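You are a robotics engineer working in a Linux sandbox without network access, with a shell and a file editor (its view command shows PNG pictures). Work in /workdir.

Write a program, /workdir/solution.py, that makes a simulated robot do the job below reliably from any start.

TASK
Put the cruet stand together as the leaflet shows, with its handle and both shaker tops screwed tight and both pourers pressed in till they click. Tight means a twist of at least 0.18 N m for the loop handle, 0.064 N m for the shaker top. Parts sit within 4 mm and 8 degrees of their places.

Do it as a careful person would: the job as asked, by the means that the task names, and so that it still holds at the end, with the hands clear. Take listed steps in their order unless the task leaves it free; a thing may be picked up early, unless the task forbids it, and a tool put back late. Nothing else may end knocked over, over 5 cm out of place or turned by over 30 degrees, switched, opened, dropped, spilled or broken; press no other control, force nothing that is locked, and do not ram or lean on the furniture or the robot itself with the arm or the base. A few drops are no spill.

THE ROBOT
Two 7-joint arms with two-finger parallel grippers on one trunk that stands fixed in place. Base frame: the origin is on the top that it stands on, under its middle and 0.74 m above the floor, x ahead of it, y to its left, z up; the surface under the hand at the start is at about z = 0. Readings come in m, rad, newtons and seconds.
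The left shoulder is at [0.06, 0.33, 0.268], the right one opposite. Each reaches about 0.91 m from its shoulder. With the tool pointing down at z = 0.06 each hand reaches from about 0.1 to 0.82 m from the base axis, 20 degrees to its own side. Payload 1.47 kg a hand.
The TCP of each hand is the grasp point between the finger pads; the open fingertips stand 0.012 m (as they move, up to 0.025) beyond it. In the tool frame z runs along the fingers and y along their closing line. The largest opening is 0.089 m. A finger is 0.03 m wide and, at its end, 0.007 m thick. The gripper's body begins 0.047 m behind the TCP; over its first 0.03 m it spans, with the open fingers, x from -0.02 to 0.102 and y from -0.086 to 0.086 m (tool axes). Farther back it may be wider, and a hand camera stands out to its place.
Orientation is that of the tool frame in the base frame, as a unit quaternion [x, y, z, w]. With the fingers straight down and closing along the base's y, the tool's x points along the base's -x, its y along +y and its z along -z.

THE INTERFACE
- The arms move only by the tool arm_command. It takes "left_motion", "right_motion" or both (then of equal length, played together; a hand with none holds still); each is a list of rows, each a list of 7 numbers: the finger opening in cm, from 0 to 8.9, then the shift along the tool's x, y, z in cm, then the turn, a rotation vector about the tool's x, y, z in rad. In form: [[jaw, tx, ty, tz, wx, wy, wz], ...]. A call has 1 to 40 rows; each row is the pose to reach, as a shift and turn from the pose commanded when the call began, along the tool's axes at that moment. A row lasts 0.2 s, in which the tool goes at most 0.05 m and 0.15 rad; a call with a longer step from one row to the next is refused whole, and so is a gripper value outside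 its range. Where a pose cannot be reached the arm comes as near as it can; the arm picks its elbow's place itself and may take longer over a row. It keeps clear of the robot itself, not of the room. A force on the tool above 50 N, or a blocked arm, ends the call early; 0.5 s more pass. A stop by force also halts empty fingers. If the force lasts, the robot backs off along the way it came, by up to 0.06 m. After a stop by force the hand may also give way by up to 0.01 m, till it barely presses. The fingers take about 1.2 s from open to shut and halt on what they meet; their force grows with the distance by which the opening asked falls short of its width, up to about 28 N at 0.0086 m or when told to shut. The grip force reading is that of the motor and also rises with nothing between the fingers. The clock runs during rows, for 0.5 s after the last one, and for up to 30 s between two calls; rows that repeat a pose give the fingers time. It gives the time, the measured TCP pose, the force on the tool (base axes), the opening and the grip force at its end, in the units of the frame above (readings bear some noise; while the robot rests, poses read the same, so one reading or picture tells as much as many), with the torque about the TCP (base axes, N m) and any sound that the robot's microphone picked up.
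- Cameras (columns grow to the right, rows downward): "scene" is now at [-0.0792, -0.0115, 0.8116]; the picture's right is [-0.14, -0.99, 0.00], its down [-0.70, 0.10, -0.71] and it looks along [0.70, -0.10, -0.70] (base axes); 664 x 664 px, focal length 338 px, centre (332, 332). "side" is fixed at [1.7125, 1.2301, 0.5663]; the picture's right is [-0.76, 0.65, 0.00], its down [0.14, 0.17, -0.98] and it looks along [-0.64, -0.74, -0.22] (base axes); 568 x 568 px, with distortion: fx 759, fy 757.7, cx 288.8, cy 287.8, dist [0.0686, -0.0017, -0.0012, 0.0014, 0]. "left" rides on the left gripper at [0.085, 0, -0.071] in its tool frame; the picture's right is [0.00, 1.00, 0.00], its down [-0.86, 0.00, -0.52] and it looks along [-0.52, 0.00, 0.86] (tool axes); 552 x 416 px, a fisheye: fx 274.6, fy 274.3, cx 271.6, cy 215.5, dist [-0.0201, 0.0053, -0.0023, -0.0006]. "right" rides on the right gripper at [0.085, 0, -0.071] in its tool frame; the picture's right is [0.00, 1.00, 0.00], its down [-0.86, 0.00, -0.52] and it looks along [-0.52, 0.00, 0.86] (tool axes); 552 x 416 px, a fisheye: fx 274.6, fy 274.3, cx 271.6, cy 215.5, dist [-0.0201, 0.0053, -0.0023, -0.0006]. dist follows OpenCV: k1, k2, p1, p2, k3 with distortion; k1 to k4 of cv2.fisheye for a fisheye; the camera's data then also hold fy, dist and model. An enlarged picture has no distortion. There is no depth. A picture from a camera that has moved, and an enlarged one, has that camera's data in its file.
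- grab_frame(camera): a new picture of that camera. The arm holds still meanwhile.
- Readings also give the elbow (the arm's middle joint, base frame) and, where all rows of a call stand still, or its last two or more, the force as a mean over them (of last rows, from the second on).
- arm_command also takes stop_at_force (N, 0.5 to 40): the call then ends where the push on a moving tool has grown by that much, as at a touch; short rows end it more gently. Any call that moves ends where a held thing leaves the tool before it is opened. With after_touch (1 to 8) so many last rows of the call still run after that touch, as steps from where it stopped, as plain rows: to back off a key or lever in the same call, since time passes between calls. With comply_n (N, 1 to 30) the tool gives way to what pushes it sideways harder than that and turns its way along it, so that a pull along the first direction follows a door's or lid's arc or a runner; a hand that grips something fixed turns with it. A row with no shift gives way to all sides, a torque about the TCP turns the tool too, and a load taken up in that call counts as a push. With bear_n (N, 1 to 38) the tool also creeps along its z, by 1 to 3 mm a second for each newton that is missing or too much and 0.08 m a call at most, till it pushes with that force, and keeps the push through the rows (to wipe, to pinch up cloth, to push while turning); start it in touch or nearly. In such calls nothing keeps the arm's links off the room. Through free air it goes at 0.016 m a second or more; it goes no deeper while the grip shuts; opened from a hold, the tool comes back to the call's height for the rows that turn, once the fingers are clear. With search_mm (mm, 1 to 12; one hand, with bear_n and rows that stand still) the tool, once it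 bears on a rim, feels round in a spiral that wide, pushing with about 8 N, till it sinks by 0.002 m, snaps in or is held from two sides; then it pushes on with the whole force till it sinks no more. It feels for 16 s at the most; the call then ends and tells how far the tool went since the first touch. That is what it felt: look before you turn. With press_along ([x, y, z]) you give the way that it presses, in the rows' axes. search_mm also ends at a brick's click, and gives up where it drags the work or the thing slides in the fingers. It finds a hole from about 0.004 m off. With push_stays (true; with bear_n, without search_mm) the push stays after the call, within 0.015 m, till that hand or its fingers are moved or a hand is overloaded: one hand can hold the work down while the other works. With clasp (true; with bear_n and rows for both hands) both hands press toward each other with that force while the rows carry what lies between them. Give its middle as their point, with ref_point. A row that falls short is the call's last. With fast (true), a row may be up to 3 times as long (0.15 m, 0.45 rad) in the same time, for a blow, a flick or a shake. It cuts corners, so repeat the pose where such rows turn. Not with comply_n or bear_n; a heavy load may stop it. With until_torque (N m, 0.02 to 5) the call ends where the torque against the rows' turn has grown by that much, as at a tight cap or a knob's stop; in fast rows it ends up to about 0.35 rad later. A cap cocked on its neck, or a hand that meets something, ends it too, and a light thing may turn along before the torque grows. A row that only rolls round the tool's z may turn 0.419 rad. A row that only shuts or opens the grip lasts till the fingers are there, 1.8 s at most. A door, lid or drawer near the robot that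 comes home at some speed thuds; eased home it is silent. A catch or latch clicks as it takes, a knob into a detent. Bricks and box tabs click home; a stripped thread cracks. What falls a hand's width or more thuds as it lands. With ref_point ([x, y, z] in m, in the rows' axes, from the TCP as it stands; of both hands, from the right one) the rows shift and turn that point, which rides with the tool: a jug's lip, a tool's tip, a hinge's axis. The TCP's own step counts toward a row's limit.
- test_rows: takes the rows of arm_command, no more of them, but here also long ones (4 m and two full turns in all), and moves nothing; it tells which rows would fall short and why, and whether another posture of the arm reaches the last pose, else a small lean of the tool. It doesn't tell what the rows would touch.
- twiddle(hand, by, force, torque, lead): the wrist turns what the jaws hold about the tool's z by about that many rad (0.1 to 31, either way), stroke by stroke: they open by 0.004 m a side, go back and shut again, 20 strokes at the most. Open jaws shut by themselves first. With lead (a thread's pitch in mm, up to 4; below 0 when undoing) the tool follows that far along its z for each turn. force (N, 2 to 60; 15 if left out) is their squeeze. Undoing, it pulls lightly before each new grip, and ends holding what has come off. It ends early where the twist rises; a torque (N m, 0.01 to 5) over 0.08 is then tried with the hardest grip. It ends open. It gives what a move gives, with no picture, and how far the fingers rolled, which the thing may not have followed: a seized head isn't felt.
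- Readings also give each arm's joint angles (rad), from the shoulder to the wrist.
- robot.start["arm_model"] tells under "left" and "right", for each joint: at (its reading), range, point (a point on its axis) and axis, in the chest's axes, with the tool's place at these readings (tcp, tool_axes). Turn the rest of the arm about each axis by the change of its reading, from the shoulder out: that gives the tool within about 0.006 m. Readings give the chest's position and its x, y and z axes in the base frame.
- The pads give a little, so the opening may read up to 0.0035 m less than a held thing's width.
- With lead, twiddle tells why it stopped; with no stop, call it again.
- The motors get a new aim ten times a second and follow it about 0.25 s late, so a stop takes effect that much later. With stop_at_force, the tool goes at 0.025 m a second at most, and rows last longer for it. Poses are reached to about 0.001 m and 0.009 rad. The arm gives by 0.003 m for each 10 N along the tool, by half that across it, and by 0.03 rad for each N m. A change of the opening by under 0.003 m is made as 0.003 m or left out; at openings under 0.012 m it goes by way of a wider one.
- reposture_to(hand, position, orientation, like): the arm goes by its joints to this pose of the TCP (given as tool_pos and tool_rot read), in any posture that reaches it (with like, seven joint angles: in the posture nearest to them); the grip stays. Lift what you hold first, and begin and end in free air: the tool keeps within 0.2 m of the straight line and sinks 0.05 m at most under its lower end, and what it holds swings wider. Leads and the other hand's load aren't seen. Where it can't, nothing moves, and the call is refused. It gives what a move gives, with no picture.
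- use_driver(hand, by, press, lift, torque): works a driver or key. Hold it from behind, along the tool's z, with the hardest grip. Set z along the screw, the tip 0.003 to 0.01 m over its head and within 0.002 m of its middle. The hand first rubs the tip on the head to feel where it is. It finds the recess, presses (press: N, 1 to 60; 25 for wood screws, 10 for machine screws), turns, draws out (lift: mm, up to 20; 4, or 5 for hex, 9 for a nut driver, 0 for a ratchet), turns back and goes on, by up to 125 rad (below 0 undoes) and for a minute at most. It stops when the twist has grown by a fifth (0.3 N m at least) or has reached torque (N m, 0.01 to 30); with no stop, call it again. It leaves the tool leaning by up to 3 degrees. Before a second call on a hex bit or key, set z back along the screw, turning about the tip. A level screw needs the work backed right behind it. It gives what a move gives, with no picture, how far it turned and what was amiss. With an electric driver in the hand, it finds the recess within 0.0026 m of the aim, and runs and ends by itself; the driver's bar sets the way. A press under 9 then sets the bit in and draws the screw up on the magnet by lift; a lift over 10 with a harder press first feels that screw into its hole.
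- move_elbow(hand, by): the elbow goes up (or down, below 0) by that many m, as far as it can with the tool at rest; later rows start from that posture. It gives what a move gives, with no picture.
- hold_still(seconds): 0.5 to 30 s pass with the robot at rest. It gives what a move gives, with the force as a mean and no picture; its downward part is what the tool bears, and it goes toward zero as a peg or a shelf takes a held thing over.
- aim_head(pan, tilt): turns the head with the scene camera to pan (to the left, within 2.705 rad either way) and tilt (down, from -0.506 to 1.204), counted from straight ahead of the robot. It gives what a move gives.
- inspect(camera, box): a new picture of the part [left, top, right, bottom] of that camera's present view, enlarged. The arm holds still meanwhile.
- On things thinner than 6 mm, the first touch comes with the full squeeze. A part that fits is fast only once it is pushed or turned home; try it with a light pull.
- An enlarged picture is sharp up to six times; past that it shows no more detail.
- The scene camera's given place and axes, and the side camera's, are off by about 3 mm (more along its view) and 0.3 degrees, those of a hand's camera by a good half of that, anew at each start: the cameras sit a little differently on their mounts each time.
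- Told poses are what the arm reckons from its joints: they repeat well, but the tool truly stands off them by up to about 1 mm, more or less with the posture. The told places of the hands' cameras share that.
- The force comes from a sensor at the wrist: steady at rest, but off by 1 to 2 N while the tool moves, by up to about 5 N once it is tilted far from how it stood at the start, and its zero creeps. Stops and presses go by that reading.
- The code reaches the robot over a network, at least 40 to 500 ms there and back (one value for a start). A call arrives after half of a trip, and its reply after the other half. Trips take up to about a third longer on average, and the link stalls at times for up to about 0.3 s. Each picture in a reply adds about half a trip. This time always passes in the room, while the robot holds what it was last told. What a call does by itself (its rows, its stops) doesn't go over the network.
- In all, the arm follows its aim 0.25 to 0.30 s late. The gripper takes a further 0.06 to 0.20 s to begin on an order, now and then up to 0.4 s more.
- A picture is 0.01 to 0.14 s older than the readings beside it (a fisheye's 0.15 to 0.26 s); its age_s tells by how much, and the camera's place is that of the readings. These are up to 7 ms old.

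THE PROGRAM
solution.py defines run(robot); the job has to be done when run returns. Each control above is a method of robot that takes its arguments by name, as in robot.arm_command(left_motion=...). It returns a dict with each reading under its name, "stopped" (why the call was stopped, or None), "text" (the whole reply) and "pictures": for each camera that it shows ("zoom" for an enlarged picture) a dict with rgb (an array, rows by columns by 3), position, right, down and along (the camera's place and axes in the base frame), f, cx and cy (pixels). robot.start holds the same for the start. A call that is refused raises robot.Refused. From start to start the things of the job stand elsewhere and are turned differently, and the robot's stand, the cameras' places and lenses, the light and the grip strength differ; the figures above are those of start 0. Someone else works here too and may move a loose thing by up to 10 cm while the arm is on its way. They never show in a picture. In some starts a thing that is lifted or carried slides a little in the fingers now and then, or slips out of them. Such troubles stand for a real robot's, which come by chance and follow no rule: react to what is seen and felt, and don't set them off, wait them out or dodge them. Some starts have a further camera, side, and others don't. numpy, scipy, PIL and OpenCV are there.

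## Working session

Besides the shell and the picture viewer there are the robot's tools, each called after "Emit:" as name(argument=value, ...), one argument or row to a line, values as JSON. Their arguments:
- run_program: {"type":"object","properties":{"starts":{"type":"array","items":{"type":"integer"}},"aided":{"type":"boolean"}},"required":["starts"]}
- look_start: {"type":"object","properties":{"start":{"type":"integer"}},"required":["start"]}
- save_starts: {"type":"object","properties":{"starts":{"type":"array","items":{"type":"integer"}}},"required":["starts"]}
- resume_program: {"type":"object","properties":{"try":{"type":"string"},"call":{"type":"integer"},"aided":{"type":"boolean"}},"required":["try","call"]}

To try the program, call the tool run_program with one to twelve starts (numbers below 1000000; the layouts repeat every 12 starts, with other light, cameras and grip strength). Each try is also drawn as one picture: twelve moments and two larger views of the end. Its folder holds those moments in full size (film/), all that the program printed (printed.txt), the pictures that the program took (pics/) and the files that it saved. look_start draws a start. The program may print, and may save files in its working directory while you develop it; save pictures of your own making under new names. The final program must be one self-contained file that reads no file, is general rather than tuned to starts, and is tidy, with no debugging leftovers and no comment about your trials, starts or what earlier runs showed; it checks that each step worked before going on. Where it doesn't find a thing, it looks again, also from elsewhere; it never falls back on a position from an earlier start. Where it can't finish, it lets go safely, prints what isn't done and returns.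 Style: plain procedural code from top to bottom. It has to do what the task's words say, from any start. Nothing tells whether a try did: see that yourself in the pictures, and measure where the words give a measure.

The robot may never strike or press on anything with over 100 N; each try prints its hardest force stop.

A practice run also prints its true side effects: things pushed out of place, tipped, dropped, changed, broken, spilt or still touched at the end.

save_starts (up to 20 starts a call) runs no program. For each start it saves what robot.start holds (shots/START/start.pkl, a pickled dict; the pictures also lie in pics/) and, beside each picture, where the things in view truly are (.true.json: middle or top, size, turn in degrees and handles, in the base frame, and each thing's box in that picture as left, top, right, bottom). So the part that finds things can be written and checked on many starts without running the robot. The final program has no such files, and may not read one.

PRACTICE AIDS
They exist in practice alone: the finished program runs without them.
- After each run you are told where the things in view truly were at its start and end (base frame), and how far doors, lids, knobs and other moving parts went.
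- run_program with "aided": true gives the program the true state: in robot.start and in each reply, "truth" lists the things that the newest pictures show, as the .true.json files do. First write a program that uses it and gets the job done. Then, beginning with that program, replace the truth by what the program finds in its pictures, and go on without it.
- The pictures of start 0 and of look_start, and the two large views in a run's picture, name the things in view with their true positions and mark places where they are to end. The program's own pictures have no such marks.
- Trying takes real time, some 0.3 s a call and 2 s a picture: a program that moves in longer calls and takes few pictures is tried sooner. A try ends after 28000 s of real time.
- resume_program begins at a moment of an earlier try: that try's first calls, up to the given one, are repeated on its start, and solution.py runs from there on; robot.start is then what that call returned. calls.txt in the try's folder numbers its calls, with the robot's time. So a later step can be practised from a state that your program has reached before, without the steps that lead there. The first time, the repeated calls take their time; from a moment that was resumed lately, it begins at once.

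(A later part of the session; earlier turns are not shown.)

```bash
cd /workdir && wc -l dev/p/* && cat dev/build.sh && cat dev/p/1_head* dev/p/2_arm*
```

```text
  145 dev/p/1_head.py
  207 dev/p/2_arm.py
  189 dev/p/3_move.py
  207 dev/p/4_see.py
  258 dev/p/5_find.py
  548 dev/p/6_task.py
   40 dev/p/7_run.py
   97 dev/p/8_dev.py
   16 dev/p/9_drop.py
    9 dev/p/9_exp.py
    9 dev/p/9_resume.py
 1725 total
cd /workdir; cat dev/p/1_head.py dev/p/2_arm.py dev/p/3_move.py dev/p/4_see.py dev/p/5_find.py dev/p/6_task.py dev/p/7_run.py > solution.py
for f in "$@"; do cat dev/p/$f.py >> solution.py; done; python3 -m py_compile solution.py
"""Puts the cruet stand together in the leaflet's order.

Lengths are in mm and angles in degrees, in the robot's base frame. A hand's pose
is [x, y, z, yaw, pitch]: with pitch > 0 the wrist leans toward the azimuth yaw,
and the hand's camera is on the far side of the fingers. A thing's pose is
[x, y, z, yaw, tilt] of the middle of its foot; its axis leans by tilt toward yaw.
"""
import cv2
import numpy as np
from scipy.spatial import cKDTree
from scipy.spatial.transform import Rotation

HANDS = ('left', 'right')
PARTS = ('dish', 'carrier', 'oil', 'vinegar', 'holder', 'salt', 'pepper', 'handle',
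         'top 1', 'top 2', 'pourer 1', 'pourer 2')
SHAPE = {'oil': 'cruet', 'vinegar': 'cruet', 'salt': 'shaker', 'pepper': 'shaker'}
TRAY_FLOOR, TRAY_RIM, DISH_FLOOR = 4.0, 18.0, 6.0
TRAY_HALF = np.array([162.5, 132.5])
BLACK = np.float32(14)  # a picture's values scale with the light as if black lay this far under zero

# Outlines of the round things, as (radius, height) from the foot up.
PROFILE = {
    'dish': [(82, 0), (82, 12)],
    'cruet': [(21, 0), (21, 68), (10.5, 96), (10.5, 110)],
    'shaker': [(16, 0), (16, 50), (12, 50), (12, 61)],
    'holder': [(14, 0), (14, 52), (11, 52), (11, 68)],
    'top': [(16, 0), (16, 13.5), (10, 17), (3, 18)],
    'pourer': [(6.8, 0), (7, 12), (12, 12), (12, 24), (4, 27), (2.3, 54)],
    'handle': [(8, 0), (8, 48)],
    'socket': [(11.5, 0), (11.5, 12)],
}
# The carrier's rings, as (x, y, outer radius) from its sleeve.
RINGS = {'holder': (0, -51.2, 18), 'salt': (-47.2, -26.2, 20), 'pepper': (47.2, -26.2, 20),
         'oil': (-36.3, 29.9, 25), 'vinegar': (36.3, 29.9, 25)}
# What each part sits on, how far over that thing's foot it is set, and how far it sinks past the rim to get there.
SEATS = {'carrier': ('dish', 6, 82), 'handle': ('dish', 78, 10), **dict.fromkeys(RINGS, ('dish', 6, 33)),
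         'top 1': ('salt', 56, 5), 'top 2': ('pepper', 56, 5), 'pourer 1': ('vinegar', 99, 11), 'pourer 2': ('oil', 99, 11)}

state = {}  # the robot, its last reply, and what each hand holds and was last told
things = {}  # name -> pose, as last seen
fitted = []  # the parts that sit on the dish


def shape(name):
    """The kind of body that a name such as 'salt' or 'top 2' stands for."""
    word = name.split()[0]
    return SHAPE.get(word, word)


def turn(yaw, tilt):
    """Rotation matrices: tilt about y, then yaw about z."""
    yaw, tilt = np.broadcast_arrays(np.radians(yaw), np.radians(tilt))
    c, s, up, out = np.cos(yaw), np.sin(yaw), np.cos(tilt), np.sin(tilt)
    return np.stack([c * up, -s, c * out, s * up, c, s * out, -out, 0 * c, up], -1).reshape(c.shape + (3, 3))


def tool_axes(pose):
    pose = np.asarray(pose, float)
    return turn(pose[..., 3], pose[..., 4] + 180)


def heading(yaw):
    a = np.radians(yaw)
    return np.stack([np.cos(a), np.sin(a), 0 * a], -1)


def wrap(angle, period=360):
    return (angle + period / 2) % period - period / 2


def raised(pose, by):
    return np.asarray(pose, float) + [0, 0, by, 0, 0]


def line(a, b, step):
    """Points from a to b, both included, no farther apart than step."""
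    a, b = np.asarray(a, float), np.asarray(b, float)
    return np.linspace(a, b, int(np.ceil(np.linalg.norm(b - a) / step)) + 1)


def grid(*ranges):
    """Every mix of these values, as rows."""
    return np.stack(np.meshgrid(*ranges, indexing='ij'), -1).reshape(-1, len(ranges)).astype(float)


def circle(radius, z, x=0.0, y=0.0, step=4.0):
    count = max(6, int(2 * np.pi * radius / step))
    return heading(np.arange(count) * 360 / count) * radius + [x, y, z]


def frame(half, z):
    """The corners of a rectangle, with the first one once more at the end."""
    return np.array([[x * half[0], y * half[1], z] for x, y in ((-1, -1), (1, -1), (1, 1), (-1, 1), (-1, -1))], float)


def skin(name):
    """Points on a thing's surface, in its own frame."""
    kind = shape(name)
    outline = PROFILE.get(kind, [])
    parts = [circle(r, z) for a, b in zip(outline, outline[1:]) for r, z in line(a, b, 6)]
    if kind == 'dish':
        parts += [circle(5, z) for z in range(10, 89, 6)]
    if kind == 'carrier':
        parts += [circle(12, z) for z in range(2, 69, 6)]
        parts += [circle(r, z, x, y) for x, y, r in RINGS.values() for z in (0, 33)]
    if kind == 'handle':
        parts += [circle(r, x)[:, ::-1] + [0, 0, 71.5] for r, x in ((24.5, 0), (21, -4), (21, 4))]
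    if kind == 'tray':
        rims = frame(TRAY_HALF, TRAY_RIM), frame(TRAY_HALF - 5, TRAY_RIM)
        parts += [line(a, b, 4) for corners in rims for a, b in zip(corners, corners[1:])]
    if kind == 'leaflet':
        parts += [line((97, y, 0), (-53, y, 265), 12) for y in range(-210, 211, 12)]
    return np.vstack(parts)


def placed(points, pose):
    return points @ turn(pose[3], pose[4]).T + pose[:3]


def seat_pose(name):
    base, height, _ = SEATS[name]
    x, y, _ = RINGS.get(name, (0, 0, 0))
    return np.array([*placed(np.array([x, y, height]), things[base]), things[base][3] + 110 * (name == 'handle'), 0])


def seated(name):
    return name in SEATS and things[name][4] < 5 and np.linalg.norm(things[name][:3] - seat_pose(name)[:3]) < 9


def obstacles(*but):
    clouds = [placed(skin(n), p) for n, p in things.items() if n not in but]
    return np.vstack([np.zeros((1, 3)), state['cloth'], *clouds])


def floor(places):
    """The height of what lies flat at these places: the table, a tray or the dish."""
    places = np.asarray(places, float)[..., :2]
    height = np.zeros(places.shape[:-1])
    for name, pose in things.items():
        local = (places - pose[:2]) @ turn(pose[3], 0)[:2, :2]
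        if shape(name) == 'tray':
            height = np.where((np.abs(local) < TRAY_HALF).all(-1), TRAY_FLOOR, height)
        if name == 'dish':
            height = np.where(np.linalg.norm(local, axis=-1) < 80, DISH_FLOOR, height)
    return height


# ---------------------------------------------------------------- arms

def call(control, **args):
    reply = getattr(state['robot'], control)(**args)
    if 'left_tool_pos' in reply:
        state['reply'] = reply
    state['snapped'] |= 'heard: snap' in reply['text']
    return reply


def reading(hand, what):
    return np.array(state['reply'][f'{hand}_{what}'], float)


def measured(hand):
    """The TCP's place and the tool's axes as they read now."""
    return reading(hand, 'tool_pos') * 1000, Rotation.from_quat(reading(hand, 'tool_rot')).as_matrix()


def width(hand):
    return reading(hand, 'gripper_width') * 1000


def camera_axes(picture):
    return np.array([picture[axis] for axis in ('right', 'down', 'along')]).T


def white_balance(rgb):
    """The gains that make the gripper's body, which shows at the foot of a hand camera's picture, grey."""
    rows, columns = rgb.shape[:2]
    body = np.median(rgb[-rows // 12:, columns // 3:-columns // 3], axis=(0, 1)) + BLACK
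    return (body.prod() ** (1 / 3) / body).astype(np.float32)


def shoulder(hand):
    return state['model'][hand]['points'][0]


def middle_yaw(hand, place):
    """The yaw at which the last joint is in the middle of its range."""
    d = np.asarray(place, float)[..., :2] - shoulder(hand)[:2]
    return np.degrees(np.arctan2(d[..., 1], d[..., 0])) + (180 if hand == 'left' else -180)


def within_wrist(hand, poses):
    """The same poses, with their yaw counted as the wrist can take it."""
    poses = np.array(poses, float)
    middle = middle_yaw(hand, poses)
    poses[..., 3] = middle + wrap(poses[..., 3] - middle)
    return poses


def actual(hand):
    """The hand's pose as it reads now."""
    place, axes = measured(hand)
    yaw = np.degrees(np.arctan2(-axes[0, 1], axes[1, 1]))
    near = state['pose'][hand][3]
    pitch = np.degrees(np.arctan2(axes[2, 0], -axes[2, 2]))
    return np.array([*place, near + wrap(yaw - near), pitch])


def begin(robot):
    things.clear()
    fitted.clear()
    state.update(robot=robot, reply=robot.start, model={}, lens={}, pose={}, aim={}, jaw={}, held={},
                 failed=[], doubts=[], loose=None, turned=0.0, sunk=0.0,
                 cloth=np.zeros((0, 3)), snapped=False)
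    chest = np.array(robot.start['chest position']) * 1000
    chest_axes = np.array(robot.start['chest axes']).T
    for hand in HANDS:
        arm = robot.start['arm_model'][hand]
        axes = np.array(arm['axis']) @ chest_axes.T
        state['model'][hand] = dict(
            at=np.array(arm['at']), limits=np.array(arm['range']).T,
            points=np.array(arm['point']) * 1000 @ chest_axes.T + chest,
            axes=axes / np.linalg.norm(axes, axis=1, keepdims=True),
            tcp=chest_axes @ arm['tcp'] * 1000 + chest,
            tool=Rotation.from_matrix(chest_axes @ np.array(arm['tool_axes']).T).as_matrix())
        roll = np.degrees(reading(hand, 'joint angles')[6]) * (1 if hand == 'left' else -1)
        state['pose'][hand] = np.array([0, 0, 0, middle_yaw(hand, measured(hand)[0]) + roll, 0])
        state['pose'][hand] = actual(hand)
        state['aim'][hand] = tcp, tool = measured(hand)
        state['jaw'][hand] = min(89.0, width(hand))
        state['held'][hand] = None
        picture = robot.start['pictures'][hand]
        state['lens'][hand] = dict(
            eye=(1000 * np.array(picture['position']) - tcp) @ tool, axes=tool.T @ camera_axes(picture), f=picture['f'],
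            centre=np.array([picture['cx'], picture['cy']]), size=np.array(picture['rgb'].shape[1::-1]),
            gains=white_balance(picture['rgb']))


def forward(hand, joints):
    """For rows of joint angles: the TCP, the tool's axes, and each joint's point and axis."""
    arm = state['model'][hand]
    spin, shift = np.tile(np.eye(3), (len(joints), 1, 1)), np.zeros((len(joints), 3))
    points, axes = [], []
    for j, angle in enumerate((joints - arm['at']).T[..., None, None]):
        points.append(spin @ arm['points'][j] + shift)
        axes.append(spin @ arm['axes'][j])
        skew = np.cross(np.eye(3), arm['axes'][j])
        spin = spin @ (np.eye(3) + np.sin(angle) * skew + (1 - np.cos(angle)) * skew @ skew)
        shift = points[j] - spin @ arm['points'][j]
    return spin @ arm['tcp'] + shift, spin @ arm['tool'], np.stack(points, 1), np.stack(axes, 1)


def follow(hand, joints, poses, rounds):
    """The joint angles that take the arm on to these poses by the least motion, and how far it falls short."""
    low, high = state['model'][hand]['limits']
    wanted = tool_axes(poses)
    for left in range(rounds, -1, -1):
        tcp, tool, points, axes = forward(hand, joints)
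        miss = np.hstack([poses[:, :3] - tcp, 300 * Rotation.from_matrix(wanted @ tool.transpose(0, 2, 1)).as_rotvec()])
        if left:
            gain = np.concatenate([np.cross(axes, tcp[:, None] - points), 300 * axes], 2)
            step = (gain @ np.linalg.solve(gain.transpose(0, 2, 1) @ gain + 100 * np.eye(6), miss[..., None]))[..., 0]
            step /= np.maximum(1, np.abs(step).max(1, keepdims=True) / 0.4)
            joints = np.clip(joints + step, low + 0.1, high - 0.1)
    return joints, np.linalg.norm(miss, axis=1)


def postures(hand, poses, swivel=0):
    """Elbow-up joint angles for these poses, and whether each pose is reached with room to spare.

    With a swivel, in rad, the shoulder faces farther inward and the upper arm rolls outward.
    """
    poses = np.atleast_2d(poses)
    side = 1 if hand == 'left' else -1
    middle = middle_yaw(hand, poses)
    joints = np.tile([0, 0.1, 0, 1.8, 0, 1.2, 0], (len(poses), 1))
    joints[:, 0] = swivel - side * np.radians(wrap(middle - 180))
    joints[:, 2] = -swivel
    joints[:, 6] = side * np.radians(np.clip(poses[:, 3] - middle, -150, 150))
    for share in (0, 0.35, 0.7):
        joints, _ = follow(hand, joints, poses * [1, 1, 1, 1, share], 3)
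    joints, short = follow(hand, joints, poses, 6)
    return joints, (short < 0.5) & (np.abs(joints[:, 3] - 1.85) < 1) & (joints[:, 5] > 0.25) & (np.abs(joints[:, 6]) < 2.7)


def arm_room(hand, joints):
    """The gap between the arm and the leaflet. The upper arm bulges to the inner side, next to the shoulder."""
    if 'leaflet' not in things:
        return np.full(len(joints), 100.0)
    _, _, points, axes = forward(hand, joints)
    upper = axes[:, 2] * np.sign(((points[:, 3] - points[:, 1]) * axes[:, 2]).sum(1, keepdims=True))
    facing = heading(np.degrees(joints[:, 0]) * (-1 if hand == 'left' else 1))
    inward = np.cross(facing, [0, 0, 1 if hand == 'left' else -1])
    balls = [points[:, 1] + a * upper + max(0, 69 - 0.38 * a) * inward for a in range(5, 240, 26)]
    balls += list(np.linspace(points[:, 3], points[:, 5], 8))
    return cKDTree(placed(skin('leaflet'), things['leaflet'])).query(np.array(balls))[0].min(0) - 70


def hand_boxes(opening):
    """Boxes round the gripper, as rows of x, |y| and height over the TCP, each from and to."""
    o = opening / 2
    t = 55 - np.sqrt(55 ** 2 - (o - 8.5) ** 2)
    return np.array([
        (-15, 15, o, o + 8, t - 24.5, t - 16), (-16, 16, o, o + 15, t - 16, t + 14),
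        (-13, 13, 0, o + 27, t + 14, t + 25), (-13, 13, 0, 0.8 * o + 43, t + 25, 40),
        (-13, 13, 0, 0.67 * o + 57, 40, 78), (-28, 30, 0, 52, 47, 80), (-38, 38, 0, 52, 80, 150),
        (-56, -33, 0, 17, 81, 118), (72, 107, 0, 25, 64, 100), (37, 92, 0, 20, 88, 130),
        (-45, 45, 0, 45, 150, 290)])


def hand_skin(boxes, step):
    """Points in and on these boxes of the gripper, in the tool's frame."""
    half = np.vstack([grid(*[line([a], [b], step)[:, 0] for a, b in box.reshape(3, 2)]) for box in boxes])
    return np.vstack([half * [1, 1, -1], half * [1, -1, -1]])


def load(hand):
    """Points on what the hand holds, in the tool's frame."""
    held = state['held'][hand]
    return skin(held['name']) @ held['axes'].T + held['foot'] if held else np.zeros((0, 3))


def room(poses, opening, points):
    """The gap between the gripper at each pose and the nearest of the points, or the floor under its body."""
    poses = np.atleast_2d(poses)
    boxes = hand_boxes(opening)
    gaps = []
    for pose in poses:
        axes = tool_axes(pose)
        local = (points - pose[:3]) @ axes * [1, 1, -1]
        local[:, 1] = np.abs(local[:, 1])
        local = local[(np.abs(local - [25, 0, 130]) < [125, 130, 200]).all(1)][:, None]
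        outside = np.maximum(np.maximum(boxes[:, 0::2] - local, local - boxes[:, 1::2]), 0)
        low = pose[2] + np.minimum(boxes[5:, 0] * axes[2, 0], boxes[5:, 1] * axes[2, 0]) - boxes[5:, 4] * axes[2, 2]
        gaps.append(min(np.sqrt((outside ** 2).sum(-1).min(initial=40 ** 2)), low.min() - TRAY_FLOOR))
    return np.array(gaps)


def merit(hand, poses, opening, points, lift=112):
    """The least gap on the way straight down to each pose; -100 where the arm does not reach, next to none where it has failed."""
    poses = np.atleast_2d(poses)
    gaps = np.full(len(poses), 40.0)
    swivels = np.clip(np.abs(poses[:, 1]) / 400 - 0.2, 0, 0.9)  # out at its side, the arm can turn away from the leaflet
    for height in (0, max(lift - 14, 30)):
        good = postures(hand, raised(poses, height))[1]
        gaps = np.minimum(gaps, np.where(good, arm_room(hand, postures(hand, raised(poses, height), swivels)[0]), -100))
    for failed in state['failed']:
        gaps = np.where((np.abs(poses - failed)[:, [0, 1, 3, 4]] < [12, 12, 25, 25]).all(1), np.minimum(gaps, 0.6), gaps)
    for height in np.arange(0, lift + 1, 14):
        good = gaps > 0
        gaps[good] = np.minimum(gaps[good], room(raised(poses[good], height), opening, points))
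    return gaps
```

```bash
cd /workdir && cat dev/p/3_move* dev/p/4_see*
```

```text
# ---------------------------------------------------------------- moves

def send(hand, poses, **options):
    """Plays the poses as one call, and keeps track of the pose that the arm has been told."""
    poses = np.atleast_2d(poses)
    place, axes = state['aim'][hand]
    turns = Rotation.from_matrix(axes.T @ tool_axes(poses)).as_rotvec()
    rows = np.hstack([np.full((len(poses), 1), state['jaw'][hand] / 10), (poses[:, :3] - place) @ axes / 10, turns])
    stopped = call('arm_command', **{f'{hand}_motion': rows.tolist()}, **options)['stopped']
    state['pose'][hand] = poses[-1]
    state['aim'][hand] = poses[-1, :3], tool_axes(poses[-1])
    if stopped:
        state['pose'][hand] = poses[len(poses) // 2]
        state['pose'][hand] = actual(hand)
        state['aim'][hand] = measured(hand)
    if state['held'][hand] and state['jaw'][hand] == 0 and width(hand) < 1:
        name = state['held'][hand]['name']
        things[name][:2] = state['pose'][hand][:2]
        raise RuntimeError(f'the {name} has slipped out of the fingers')
    return stopped


def move(hand, goal, step=35, swing=8, **options):
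    """Goes to the goal, or along a list of them, by at most step mm and swing degrees a row.

    Returns why it stopped, if it did.
    """
    corners = np.vstack([state['pose'][hand], goal])
    spans = np.diff(corners, axis=0)
    rows = np.maximum(np.linalg.norm(spans[:, :3], axis=1) / step, np.linalg.norm(spans[:, 3:], axis=1) / swing)
    rows = np.cumsum(np.append(0, rows + 1e-9))
    ticks = np.linspace(0, rows[-1], int(np.ceil(rows[-1])) + 1)[1:]
    poses = np.column_stack([np.interp(ticks, rows, column) for column in corners.T])
    while len(poses):
        count = min(39, 1 + np.argmax(np.append(np.abs(poses[1:, 3] - state['pose'][hand][3]) > 185, True)))
        stopped = send(hand, np.vstack([poses[:count], poses[count - 1]]), **options)
        if stopped:
            return stopped
        poses = poses[count:]
    return None


def glide(hand, goal, step=35, swing=8):
    """A move through free air. Where the hand ends tells how far off the told pose has crept."""
    stopped = move(hand, goal, step, swing)
    place, axes = measured(hand)
    aim_place, aim_axes = state['aim'][hand]
    off = np.linalg.norm(place - aim_place)
    share = 1 if off > 1.5 else 0.3
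    twist = Rotation.from_matrix(axes @ aim_axes.T).as_rotvec()
    state['aim'][hand] = aim_place + share * (place - aim_place), Rotation.from_rotvec(share * twist).as_matrix() @ aim_axes
    if stopped or off > 25:
        state['pose'][hand] = actual(hand)
        raise RuntimeError(f'the {hand} hand did not get where it should: {stopped or "it fell short"}')
    if off > 1.5:
        move(hand, state['pose'][hand])


def set_jaws(hand, opening):
    """Opens or shuts the fingers; returns the opening that they reach."""
    state['jaw'][hand] = opening
    call('arm_command', **{f'{hand}_motion': [[opening / 10, 0, 0, 0, 0, 0, 0]] * 2})
    return width(hand)


def push(hand, force, rest):
    """Presses till the force on the tool reads about that much more than at rest."""
    for _ in range(5):
        lack = force - (reading(hand, 'ft_force') - rest)
        if abs(lack[2]) < 1.2 and np.abs(lack[:2]).max() < 2:
            break
        move(hand, state['pose'][hand] - [*np.clip(lack * [0.25, 0.25, 0.65], -9, 9), 0, 0], step=4)


def routes(hand, start, goal):
    """Level ways from start to goal: straight or bent, with the hand turning early, late or all along."""
    t = np.linspace(0, 1, 48)[:, None]
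    early, late = np.minimum(2 * t, 1), np.maximum(2 * t - 1, 0)
    across = np.cross([0, 0, 1], goal[:3] - start[:3])[:2] / max(np.linalg.norm(goal[:2] - start[:2]), 1)
    half = (start[:2] + goal[:2]) / 2
    hub = (shoulder(hand) - 480 * heading(middle_yaw(hand, half)))[:2]
    ways = []
    for bend in [half + side * across for side in (0, 50, -50, 110, -110)] + [hub]:
        for share in (t, early, late, np.clip(3 * t - 1, 0, 1)):
            way = start + share * (goal - start)
            way[:, :2] = start[:2] + early * (bend - start[:2]) + late * (goal[:2] - bend)
            ways.append(way)
            if not state['held'][hand] or start[4] * goal[4] < -100:
                ways.append(np.hstack([way[:, :4], start[4] * np.maximum(1 - 3 * t, 0) + goal[4] * np.maximum(3 * t - 2, 0)]))
    return np.array(ways)


def clear_heights(hand, ways):
    """How high the hand has to be along each way, for itself and its load to pass over everything."""
    held = state['held'][hand]
    other = HANDS[hand == 'left']
    points = np.vstack([obstacles(held and held['name']), placed(circle(60, 500), [*state['pose'][other][:3], 0, 0])])
    corner, cell = np.array([-200, -1100]), 4
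    heights = np.full((350, 550), DISH_FLOOR, np.float32)
    np.maximum.at(heights, tuple(((points[:, :2] - corner) // cell).astype(int).T), points[:, 2])
    heights = cv2.dilate(heights, cv2.getStructuringElement(cv2.MORPH_ELLIPSE, (7, 7)))
    body = np.vstack([hand_skin(hand_boxes(max(state['jaw'][hand], width(hand))), 20), load(hand)[::3]])
    needs = []
    for way in ways:
        swept = body @ tool_axes(way).transpose(0, 2, 1)
        cells = np.clip((swept[..., :2] + way[:, None, :2] - corner) // cell, 0, np.array(heights.shape) - 1).astype(int)
        needs.append((heights[cells[..., 0], cells[..., 1]] - swept[..., 2]).max(1) + 18)
    return np.array(needs)


def plan_way(hand, goal):
    """The lowest way to the goal that clears everything, and by how much the arm fails on it."""
    start = actual(hand)
    ways = routes(hand, start, goal)
    lengths = np.linalg.norm(np.diff(ways[..., :2], axis=1), axis=2).sum(1)
    # A load is carried low. Each way is also tried high up, where the wrist is bent more and does not flip.
    levels = np.append(np.minimum(0 if state['held'][hand] else 170, lengths), np.full(len(ways), 250))
    ways, needs, lengths = [np.concatenate([rows, rows]) for rows in (ways, clear_heights(hand, ways), lengths)]
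    count = ways.shape[1]
    needs[:, count // 4:-count // 4] = np.maximum(needs[:, count // 4:-count // 4], levels[:, None])
    needs[:, 0], needs[:, -1] = np.maximum(needs[:, 0], start[2]), np.maximum(needs[:, -1], goal[2])
    ramps = np.maximum(np.abs(np.arange(count)[:, None] - np.arange(count)) - 1, 0) * 12
    needs = (needs[:, None] - ramps).max(2)
    ways[..., 2] = np.minimum(np.maximum.accumulate(needs, 1), np.maximum.accumulate(needs[:, ::-1], 1)[:, ::-1])
    ways = np.concatenate([np.linspace(start, ways[:, 0], 4, axis=1), ways, np.linspace(ways[:, -1], goal, 4, axis=1)], 1)
    joints = [np.tile(reading(hand, 'joint angles'), (len(ways), 1))]
    faults = np.zeros(len(ways))
    for poses in ways.transpose(1, 0, 2):
        angles, short = follow(hand, joints[-1], poses, 2)
        faults = np.max([faults, short - 2, 50 * (np.abs(angles - joints[-1]).max(1) - 0.6)], 0)
        joints.append(angles)
    joints = np.array(joints)
    gaps = arm_room(hand, joints.reshape(-1, 7)).reshape(joints.shape[:2])
    faults = np.maximum(faults, np.minimum(gaps[0], 0) - gaps.min(0))
    strain = 60 * np.maximum(0.9 - joints[..., 3].min(0), 0) + 3 * np.maximum(12 - gaps.min(0), 0)
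    strain += 60 * np.maximum(np.abs(joints[-1, :, 2]) - 0.4, 0) + 800 * np.maximum(0.3 - joints[..., 5].min(0), 0)
    best = np.argmin(ways[..., 2].mean(1) + lengths / 10 + strain + 50 * faults)
    return ways[best], faults[best]


def set_elbow(hand, goal):
    """Lifts the hand and sets the arm's posture anew, if that has wandered or would do badly on the way to the goal."""
    pose = raised(state['pose'][hand], max(0, 260 - state['pose'][hand][2]))
    swivels = np.arange(0, 1.3, 0.3)
    starts, good = postures(hand, np.tile(pose, (len(swivels), 1)), swivels)
    joints = np.vstack([reading(hand, 'joint angles'), starts])
    wandered, flipped = np.abs(joints[0] - joints[1])[[2, 4]] > [0.3, 1.5]
    gaps = 12
    for passed in line(pose, goal, 15):
        joints, short = follow(hand, joints, np.tile(passed, (len(joints), 1)), 3)
        gaps = np.minimum(gaps, np.minimum(arm_room(hand, joints), 12) - np.minimum(short, 30))
    keep = 8 if state['held'][hand] else 2 - 5 * wandered - 50 * flipped
    choice = np.argmax(gaps + [keep, *np.where(good, -swivels, -np.inf)])
    if choice:
        glide(hand, pose)
        reply = call('reposture_to', hand=hand, position=(pose[:3] / 1000).tolist(), like=starts[choice - 1].tolist(),
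                     orientation=Rotation.from_matrix(tool_axes(pose)).as_quat().tolist())
        state['aim'][hand] = measured(hand) if reply['stopped'] else (pose[:3], tool_axes(pose))


def travel(hand, goal):
    """Takes the hand over everything to the goal."""
    goal = np.asarray(goal, float)
    if np.abs(goal - state['pose'][hand]).max() < 12:
        return glide(hand, goal)
    set_elbow(hand, goal)
    way, fault = plan_way(hand, goal)
    if fault > 6:
        state['failed'].append(goal)
        raise RuntimeError(f'the {hand} hand has no way to where it should go')
    glide(hand, way, 25 if state['held'][hand] else 45)


def station(hand, y):
    """A pose high over the table, from which the hand's camera looks down on it."""
    side = 1 if hand == 'left' else -1
    return np.array([470, y * side, 340, 180 * side, 15.0])


def park(hand):
    if np.abs(state['pose'][hand] - station(hand, 480)).max() > 5:
        travel(hand, station(hand, 480))


def use(hand):
    """Gets the other hand out of the way."""
    park(HANDS[hand == 'left'])


# ---------------------------------------------------------------- outlines and how well a picture shows them

def rim(radius, z, front, back=None, x=0.0, y=0.0):
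    """A round edge. It shows where the face `front` is turned to the eye, and the face `back` away from it.

    A face is given by its normal: 0 outward, 90 up, 180 inward. An edge is a set of rows, each with a point,
    the edge's direction, an offset across the line of sight, and two normals that must face the eye.
    """
    out = circle(radius, 0, step=2 + radius / 10) / radius
    normals = [out * np.cos(a) + [0, 0, np.sin(a)] for a in np.radians([front, front if back is None else back + 180])]
    return np.hstack([out * radius + [x, y, z], np.cross([0, 0, 1], out), 0 * out[:, :1], *normals])


def ridge(a, b, normal=(0, 0, 1), offset=0.0, step=3):
    """A straight edge from a to b."""
    points, along = line(a, b, step), np.subtract(b, a) / np.linalg.norm(np.subtract(b, a))
    return np.array([[*p, *along, offset, *normal, *normal] for p in (points[1:] + points[:-1]) / 2])


def ridges(corners, step=3):
    return np.vstack([ridge(a, b, step=step) for a, b in zip(corners, corners[1:])])


def flanks(radius, a, b):
    """The two outlines of a round bar from a to b; a and b may be plain heights on the axis."""
    a, b = [p if np.ndim(p) else (0, 0, p) for p in (a, b)]
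    return np.vstack([ridge(a, b, (0, 0, 0), side * radius) for side in (1, -1)])


LOOP = heading(np.arange(-150, 151, 10))[:, ::-1] * 20.5 + [0, 0, 71.5]
EDGES = {
    'dish': [rim(82.6, 12, 90), rim(79.6, 12, 90), rim(77.7, 6, 180)],
    'carrier': [ridges(frame((8.9, 8.9), 66.4), 2), ridges(frame((4.5, 4.5), 66.4), 2)] + [
        rim(r - inward, z, face, None, x, y) for x, y, r in RINGS.values()
        for inward, z, face in ((0, 33, 90), (2.4, 33, 90), (0, 24.8, 0), (2.3, 24.8, 180))],
    'handle': [flanks(4, a, b) for a, b in zip(LOOP, LOOP[1:])] + [flanks(7.9, 18, 46)],
    'cruet': [flanks(21, 2, 66), rim(20.5, 0, 0), rim(21, 22.3, 0), rim(21.2, 60.5, 0), rim(20.8, 68.7, 180, 90),
              rim(14.9, 76.3, 90), rim(10.5, 96, 90), rim(10.5, 110, 90), flanks(10.4, 97, 109), flanks(7, 97, 109)],
    'shaker': [flanks(16.1, 2, 48), rim(15.2, 0, 0), rim(16.1, 12.6, 0), rim(16.1, 49.8, 0), rim(16.1, 49.6, 90, 0),
               rim(14.1, 47.4, 90), rim(12, 50.2, 90), rim(12.1, 60.2, 90), flanks(12, 51, 60)],
    'holder': [flanks(13.9, 0, 52), rim(13.8, 0, 0), rim(14, 52, 0), rim(14, 52, 90, 0), rim(13.8, 0, -90, 0)],
    'top': [flanks(16, 0, 13), rim(16, 0, 0), rim(16, 13.5, 0), rim(16, 13.5, 70, 0), rim(16, 0, -90, 0), rim(13, 0, -90)],
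    'pourer': [flanks(6.7, 0, 11), flanks(11.9, 12, 23), flanks(3.2, 28, 37), flanks(2.7, 37, 45), flanks(2.1, 45, 54),
               rim(6.3, 0, 0), rim(6.3, 0, -90, 0), rim(11.8, 12, 0), rim(11.8, 12, -90, 0), rim(11.8, 23.4, 0),
               rim(11.8, 23.4, 75, 0)],
    'socket': [rim(11.5, 12, 90), rim(7.5, 12, 90), rim(11.5, 0, 0)],
    'tray': [ridges(frame(TRAY_HALF, TRAY_RIM), 12)],
    'leaflet': [ridges([(97, -210, 0), (97, 210, 0), (-53, 210, 265), (-53, -210, 265), (97, -210, 0)], 12),
                ridges([(60, -210, 0), (-96, -210, 0), (-96, 210, 0), (60, 210, 0)], 12)],
}
# Where the coloured things show their colour, and that colour as logarithms of red/green, green/blue and brightness.
PAINT = {
    'cruet': [rim(21, 30, 0), rim(21, 42, 0), rim(9, 74, 90)], 'shaker': [rim(16, 20, 0), rim(16, 27, 0)],
    'holder': [rim(14, 6, 0), rim(14, 16, 0), rim(14, 26, 0)], 'top': [rim(8, 17, 90), rim(8, 0, -90), rim(16, 7, 0)],
    'pourer': [rim(12, 18, 0), rim(7, 6, 0), rim(9, 25, 90)], 'socket': [rim(9.5, 12, 90)],
    'tray': [ridges(frame(TRAY_HALF - 20, TRAY_FLOOR), 40)], 'cloth': [ridge((-1, 0, 20), (1, 0, 20))],
}
COLOUR = {'oil': (0.12, 0.9, 4.55), 'vinegar': (0.66, -0.07, 4.3), 'salt': (0, 0.03, 4.95), 'pepper': (0.06, 0.15, 3.65),
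          'holder': (-0.43, 0, 4), 'top': (0, 0.01, 4.75), 'pourer': (-0.03, 0.01, 4),
          'tray': (-0.28, 0.16, 4.5), 'socket': (-0.33, 0.16, 4.45)}


def edges(name):
    """A thing's edges. Once the carrier sits on the dish, the dish is known by both."""
    model = np.vstack(EDGES[shape(name)])
    if name == 'dish' and fitted:
        model = np.vstack([model, edges('carrier') + DISH_FLOOR * np.eye(13)[2]])
    return model


def project(view, points):
    """Columns and rows of the points in the picture."""
    seen = (points - view['eye']) @ view['axes']
    depth = np.maximum(seen[..., 2], 1)
    return view['f'] * seen[..., 0] / depth + view['cx'], view['f'] * seen[..., 1] / depth + view['cy']


def prepare(picture, gains=1):
    """A picture with its camera in mm, and its edges as thin lines that carry their doubled direction."""
    tone = cv2.GaussianBlur(np.sqrt(picture['rgb'].astype(np.float32) + 8), (0, 0), 1.0)
    gx, gy = cv2.Sobel(tone, -1, 1, 0), cv2.Sobel(tone, -1, 0, 1)
    strength = gx ** 2 + gy ** 2
    channel = strength.argmax(2)[..., None]
    dx, dy = [(1000 * np.take_along_axis(g, channel, 2)[..., 0]).astype(np.int16) for g in (gx, gy)]
    thin = cv2.Canny(dx, dy, 0, 0, L2gradient=True) > 0
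    strength = strength.sum(2)
    weight = thin / (strength + 25 * np.percentile(strength, 30) + 0.5)
    lines = np.dstack([(gx ** 2 - gy ** 2).sum(2), 2 * (gx * gy).sum(2)]) * weight[..., None]
    rgb = (picture['rgb'] + BLACK) * gains - BLACK
    rgb = np.clip(np.where(picture['rgb'] > 250, rgb.max(2, keepdims=True), rgb), 0, 255).astype(np.uint8)
    return dict(rgb=cv2.GaussianBlur(rgb, (0, 0), 1.0), lines=lines.astype(np.float32), blur=0,
                eye=1000 * np.array(picture['position']), axes=camera_axes(picture),
                f=picture['f'], cx=picture['cx'], cy=picture['cy'])


def photo(hand, place, size):
    """An enlarged picture from the hand's camera of what lies within size of the place.

    The camera is reckoned from the tool, so that its error is the same when a part is taken and when it is set.
    """
    lens = state['lens'][hand]
    tcp, tool = measured(hand)
    ray = ((place - tcp) @ tool - lens['eye']) @ lens['axes']
    aside = np.linalg.norm(ray[:2]) + 1e-6
    half = min(lens['size'].min() // 2, int(lens['f'] * np.arctan(size / np.linalg.norm(ray))))
    centre = np.clip(lens['centre'] + lens['f'] * np.arctan2(aside, ray[2]) * ray[:2] / aside, half, lens['size'] - half)
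    box = [int(edge) for edge in (*(centre - half), *(centre + half))]
    view = prepare(call('inspect', camera=hand, box=box)['pictures']['zoom'], lens['gains'])
    view.update(eye=tcp + tool @ lens['eye'], axes=tool @ lens['axes'])
    return view


def sample(image, columns, rows):
    return cv2.remap(image, columns.astype(np.float32), rows.astype(np.float32), cv2.INTER_LINEAR)


def outline(view, model, poses):
    """For each pose and edge point: its column and row, its doubled direction, and how much it shows."""
    spin = turn(poses[:, 3], poses[:, 4])
    to_camera = (view['axes'].T @ spin).astype(np.float32)
    point, along, front, back = [
        np.moveaxis((to_camera.reshape(-1, 3) @ model[:, i:i + 3].T.astype(np.float32)).reshape(len(poses), 3, -1), 1, 0)
        for i in (0, 3, 7, 10)]
    ray = point + ((poses[:, :3] - view['eye']) @ view['axes']).T[..., None].astype(np.float32)
    shows = ((ray * front).sum(0) <= 0) & ((ray * back).sum(0) <= 0)
    radius = model[:, 6].astype(np.float32)
    if radius.any():
        near = ray - along * (ray * along).sum(0)
        apart = np.maximum((near ** 2).sum(0), 1)
        shows &= apart > radius ** 2
        ray += (np.cross(along, near, axis=0) * np.sqrt(np.abs(apart - radius ** 2)) - near * radius) * (radius / apart)
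    x, y = ray[:2] / np.maximum(ray[2], 1)
    dx, dy = along[0] - x * along[2], along[1] - y * along[2]
    length = np.sqrt(dx ** 2 + dy ** 2) + 1e-6
    columns, rows = view['f'] * x + view['cx'], view['f'] * y + view['cy']
    shows &= (np.minimum(columns, rows) > 0) & (columns < view['rgb'].shape[1] - 1) & (rows < view['rgb'].shape[0] - 1)
    return columns, rows, np.stack([dy ** 2 - dx ** 2, -2 * dx * dy], -1) / length[..., None] ** 2, shows * length


def match(views, model, poses, slack):
    """For each pose, the share of the outline that the pictures show to within about slack mm."""
    found, total, shown = np.zeros((3, len(poses)))
    middles = poses[:, :3] + turn(poses[:, 3], poses[:, 4]) @ model[:, :3].mean(0)
    reach = np.ptp(model[:, :3], axis=0).max() / 2
    for view in views:
        distance = np.linalg.norm(middles - view['eye'], axis=1)
        half = np.array(view['rgb'].shape[1::-1])[:, None] / 2
        inside = np.flatnonzero((np.abs(project(view, middles) - half) < half + reach * view['f'] / distance).all(0))
        if not len(inside):
            continue
        blur = 1.4 ** max(0, round(np.log(slack * view['f'] / distance[inside].mean()) / np.log(1.4)))
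        if blur != view['blur']:
            view.update(blur=blur, blurred=cv2.GaussianBlur(view['lines'], (0, 0), blur) * 2.5 * blur)
        for part in np.array_split(inside, 1 + len(inside) * len(model) // 50000):
            columns, rows, direction, weight = outline(view, model, poses[part])
            fit = np.minimum(np.einsum('nmi,nmi->nm', sample(view['blurred'], columns, rows), direction), 1)
            found[part] += (fit * weight).sum(1) / distance[part] ** 4
            total[part] += weight.sum(1) / distance[part] ** 4
            shown[part] += weight.sum(1)
    return found / (total + 1e-20) * np.minimum(1, shown / (0.35 * len(model)))


def colours(views, name, poses):
    """The mean colour that the pictures show where the thing would show its own."""
    found, total = np.zeros((len(poses), 3)), np.full((len(poses), 1), 1e-3)
    paint = np.vstack(PAINT[shape(name)])
    spin = turn(poses[:, 3], poses[:, 4]).transpose(0, 2, 1)
    for view in views:
        ray = view['eye'] - poses[:, None, :3] - paint[:, :3] @ spin
        columns, rows, _, shows = outline(view, paint, poses)
        weight = (shows > 0) * ((ray * (paint[:, 7:10] @ spin)).sum(-1) / (ray ** 2).sum(-1) * 400) ** 2
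        found += (np.log(sample(view['rgb'], columns, rows) + 8.0) * weight[..., None]).sum(1)
        total += weight.sum(1, keepdims=True)
    return found / total @ np.array([[1, 0, 1 / 3], [-1, 1, 1 / 3], [0, -1, 1 / 3]])


def nearest(view, points):
    """A picture of how far from the eye the body with these points is; infinite where it is not."""
    depths = (points - view['eye']) @ view['axes'][:, 2]
    spots = np.column_stack([*np.clip(project(view, points), -999, 9999), depths])[depths > 20]
    picture = np.full(view['rgb'].shape[:2], 1e6, np.float32)
    for column, row, depth in spots[np.argsort(-spots[:, 2])]:
        cv2.circle(picture, (int(column), int(row)), int(4 * view['f'] / depth + 0.5), depth, -1)
    return picture


def in_sight(view, model, pose, cover):
    """The edges at this pose that the body with the points `cover` does not hide."""
    columns, rows, _, _ = outline(view, model, pose[None])
    depths = (placed(model[:, :3], pose) - view['eye']) @ view['axes'][:, 2]
    shown = sample(nearest(view, cover), columns, rows)[0] > depths - 5
    return model[shown] if shown.mean() > 0.15 else model


def climb(rate, pose, moves, size, least=0.05):
    """The pose near this one that rates best. It tries mixes of the moves, in ever smaller sizes."""
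    mixes = grid(*[[0, -1, 1]] * len(moves)) @ np.array(moves, float)
    for _ in range(60):
        rates = rate(pose + size * mixes, max(size, 0.35))
        pose = pose + size * mixes[np.argmax(rates)]
        if np.argmax(rates) == 0:
            size /= 2
            if size < least:
                break
    return pose, rates.max()
```

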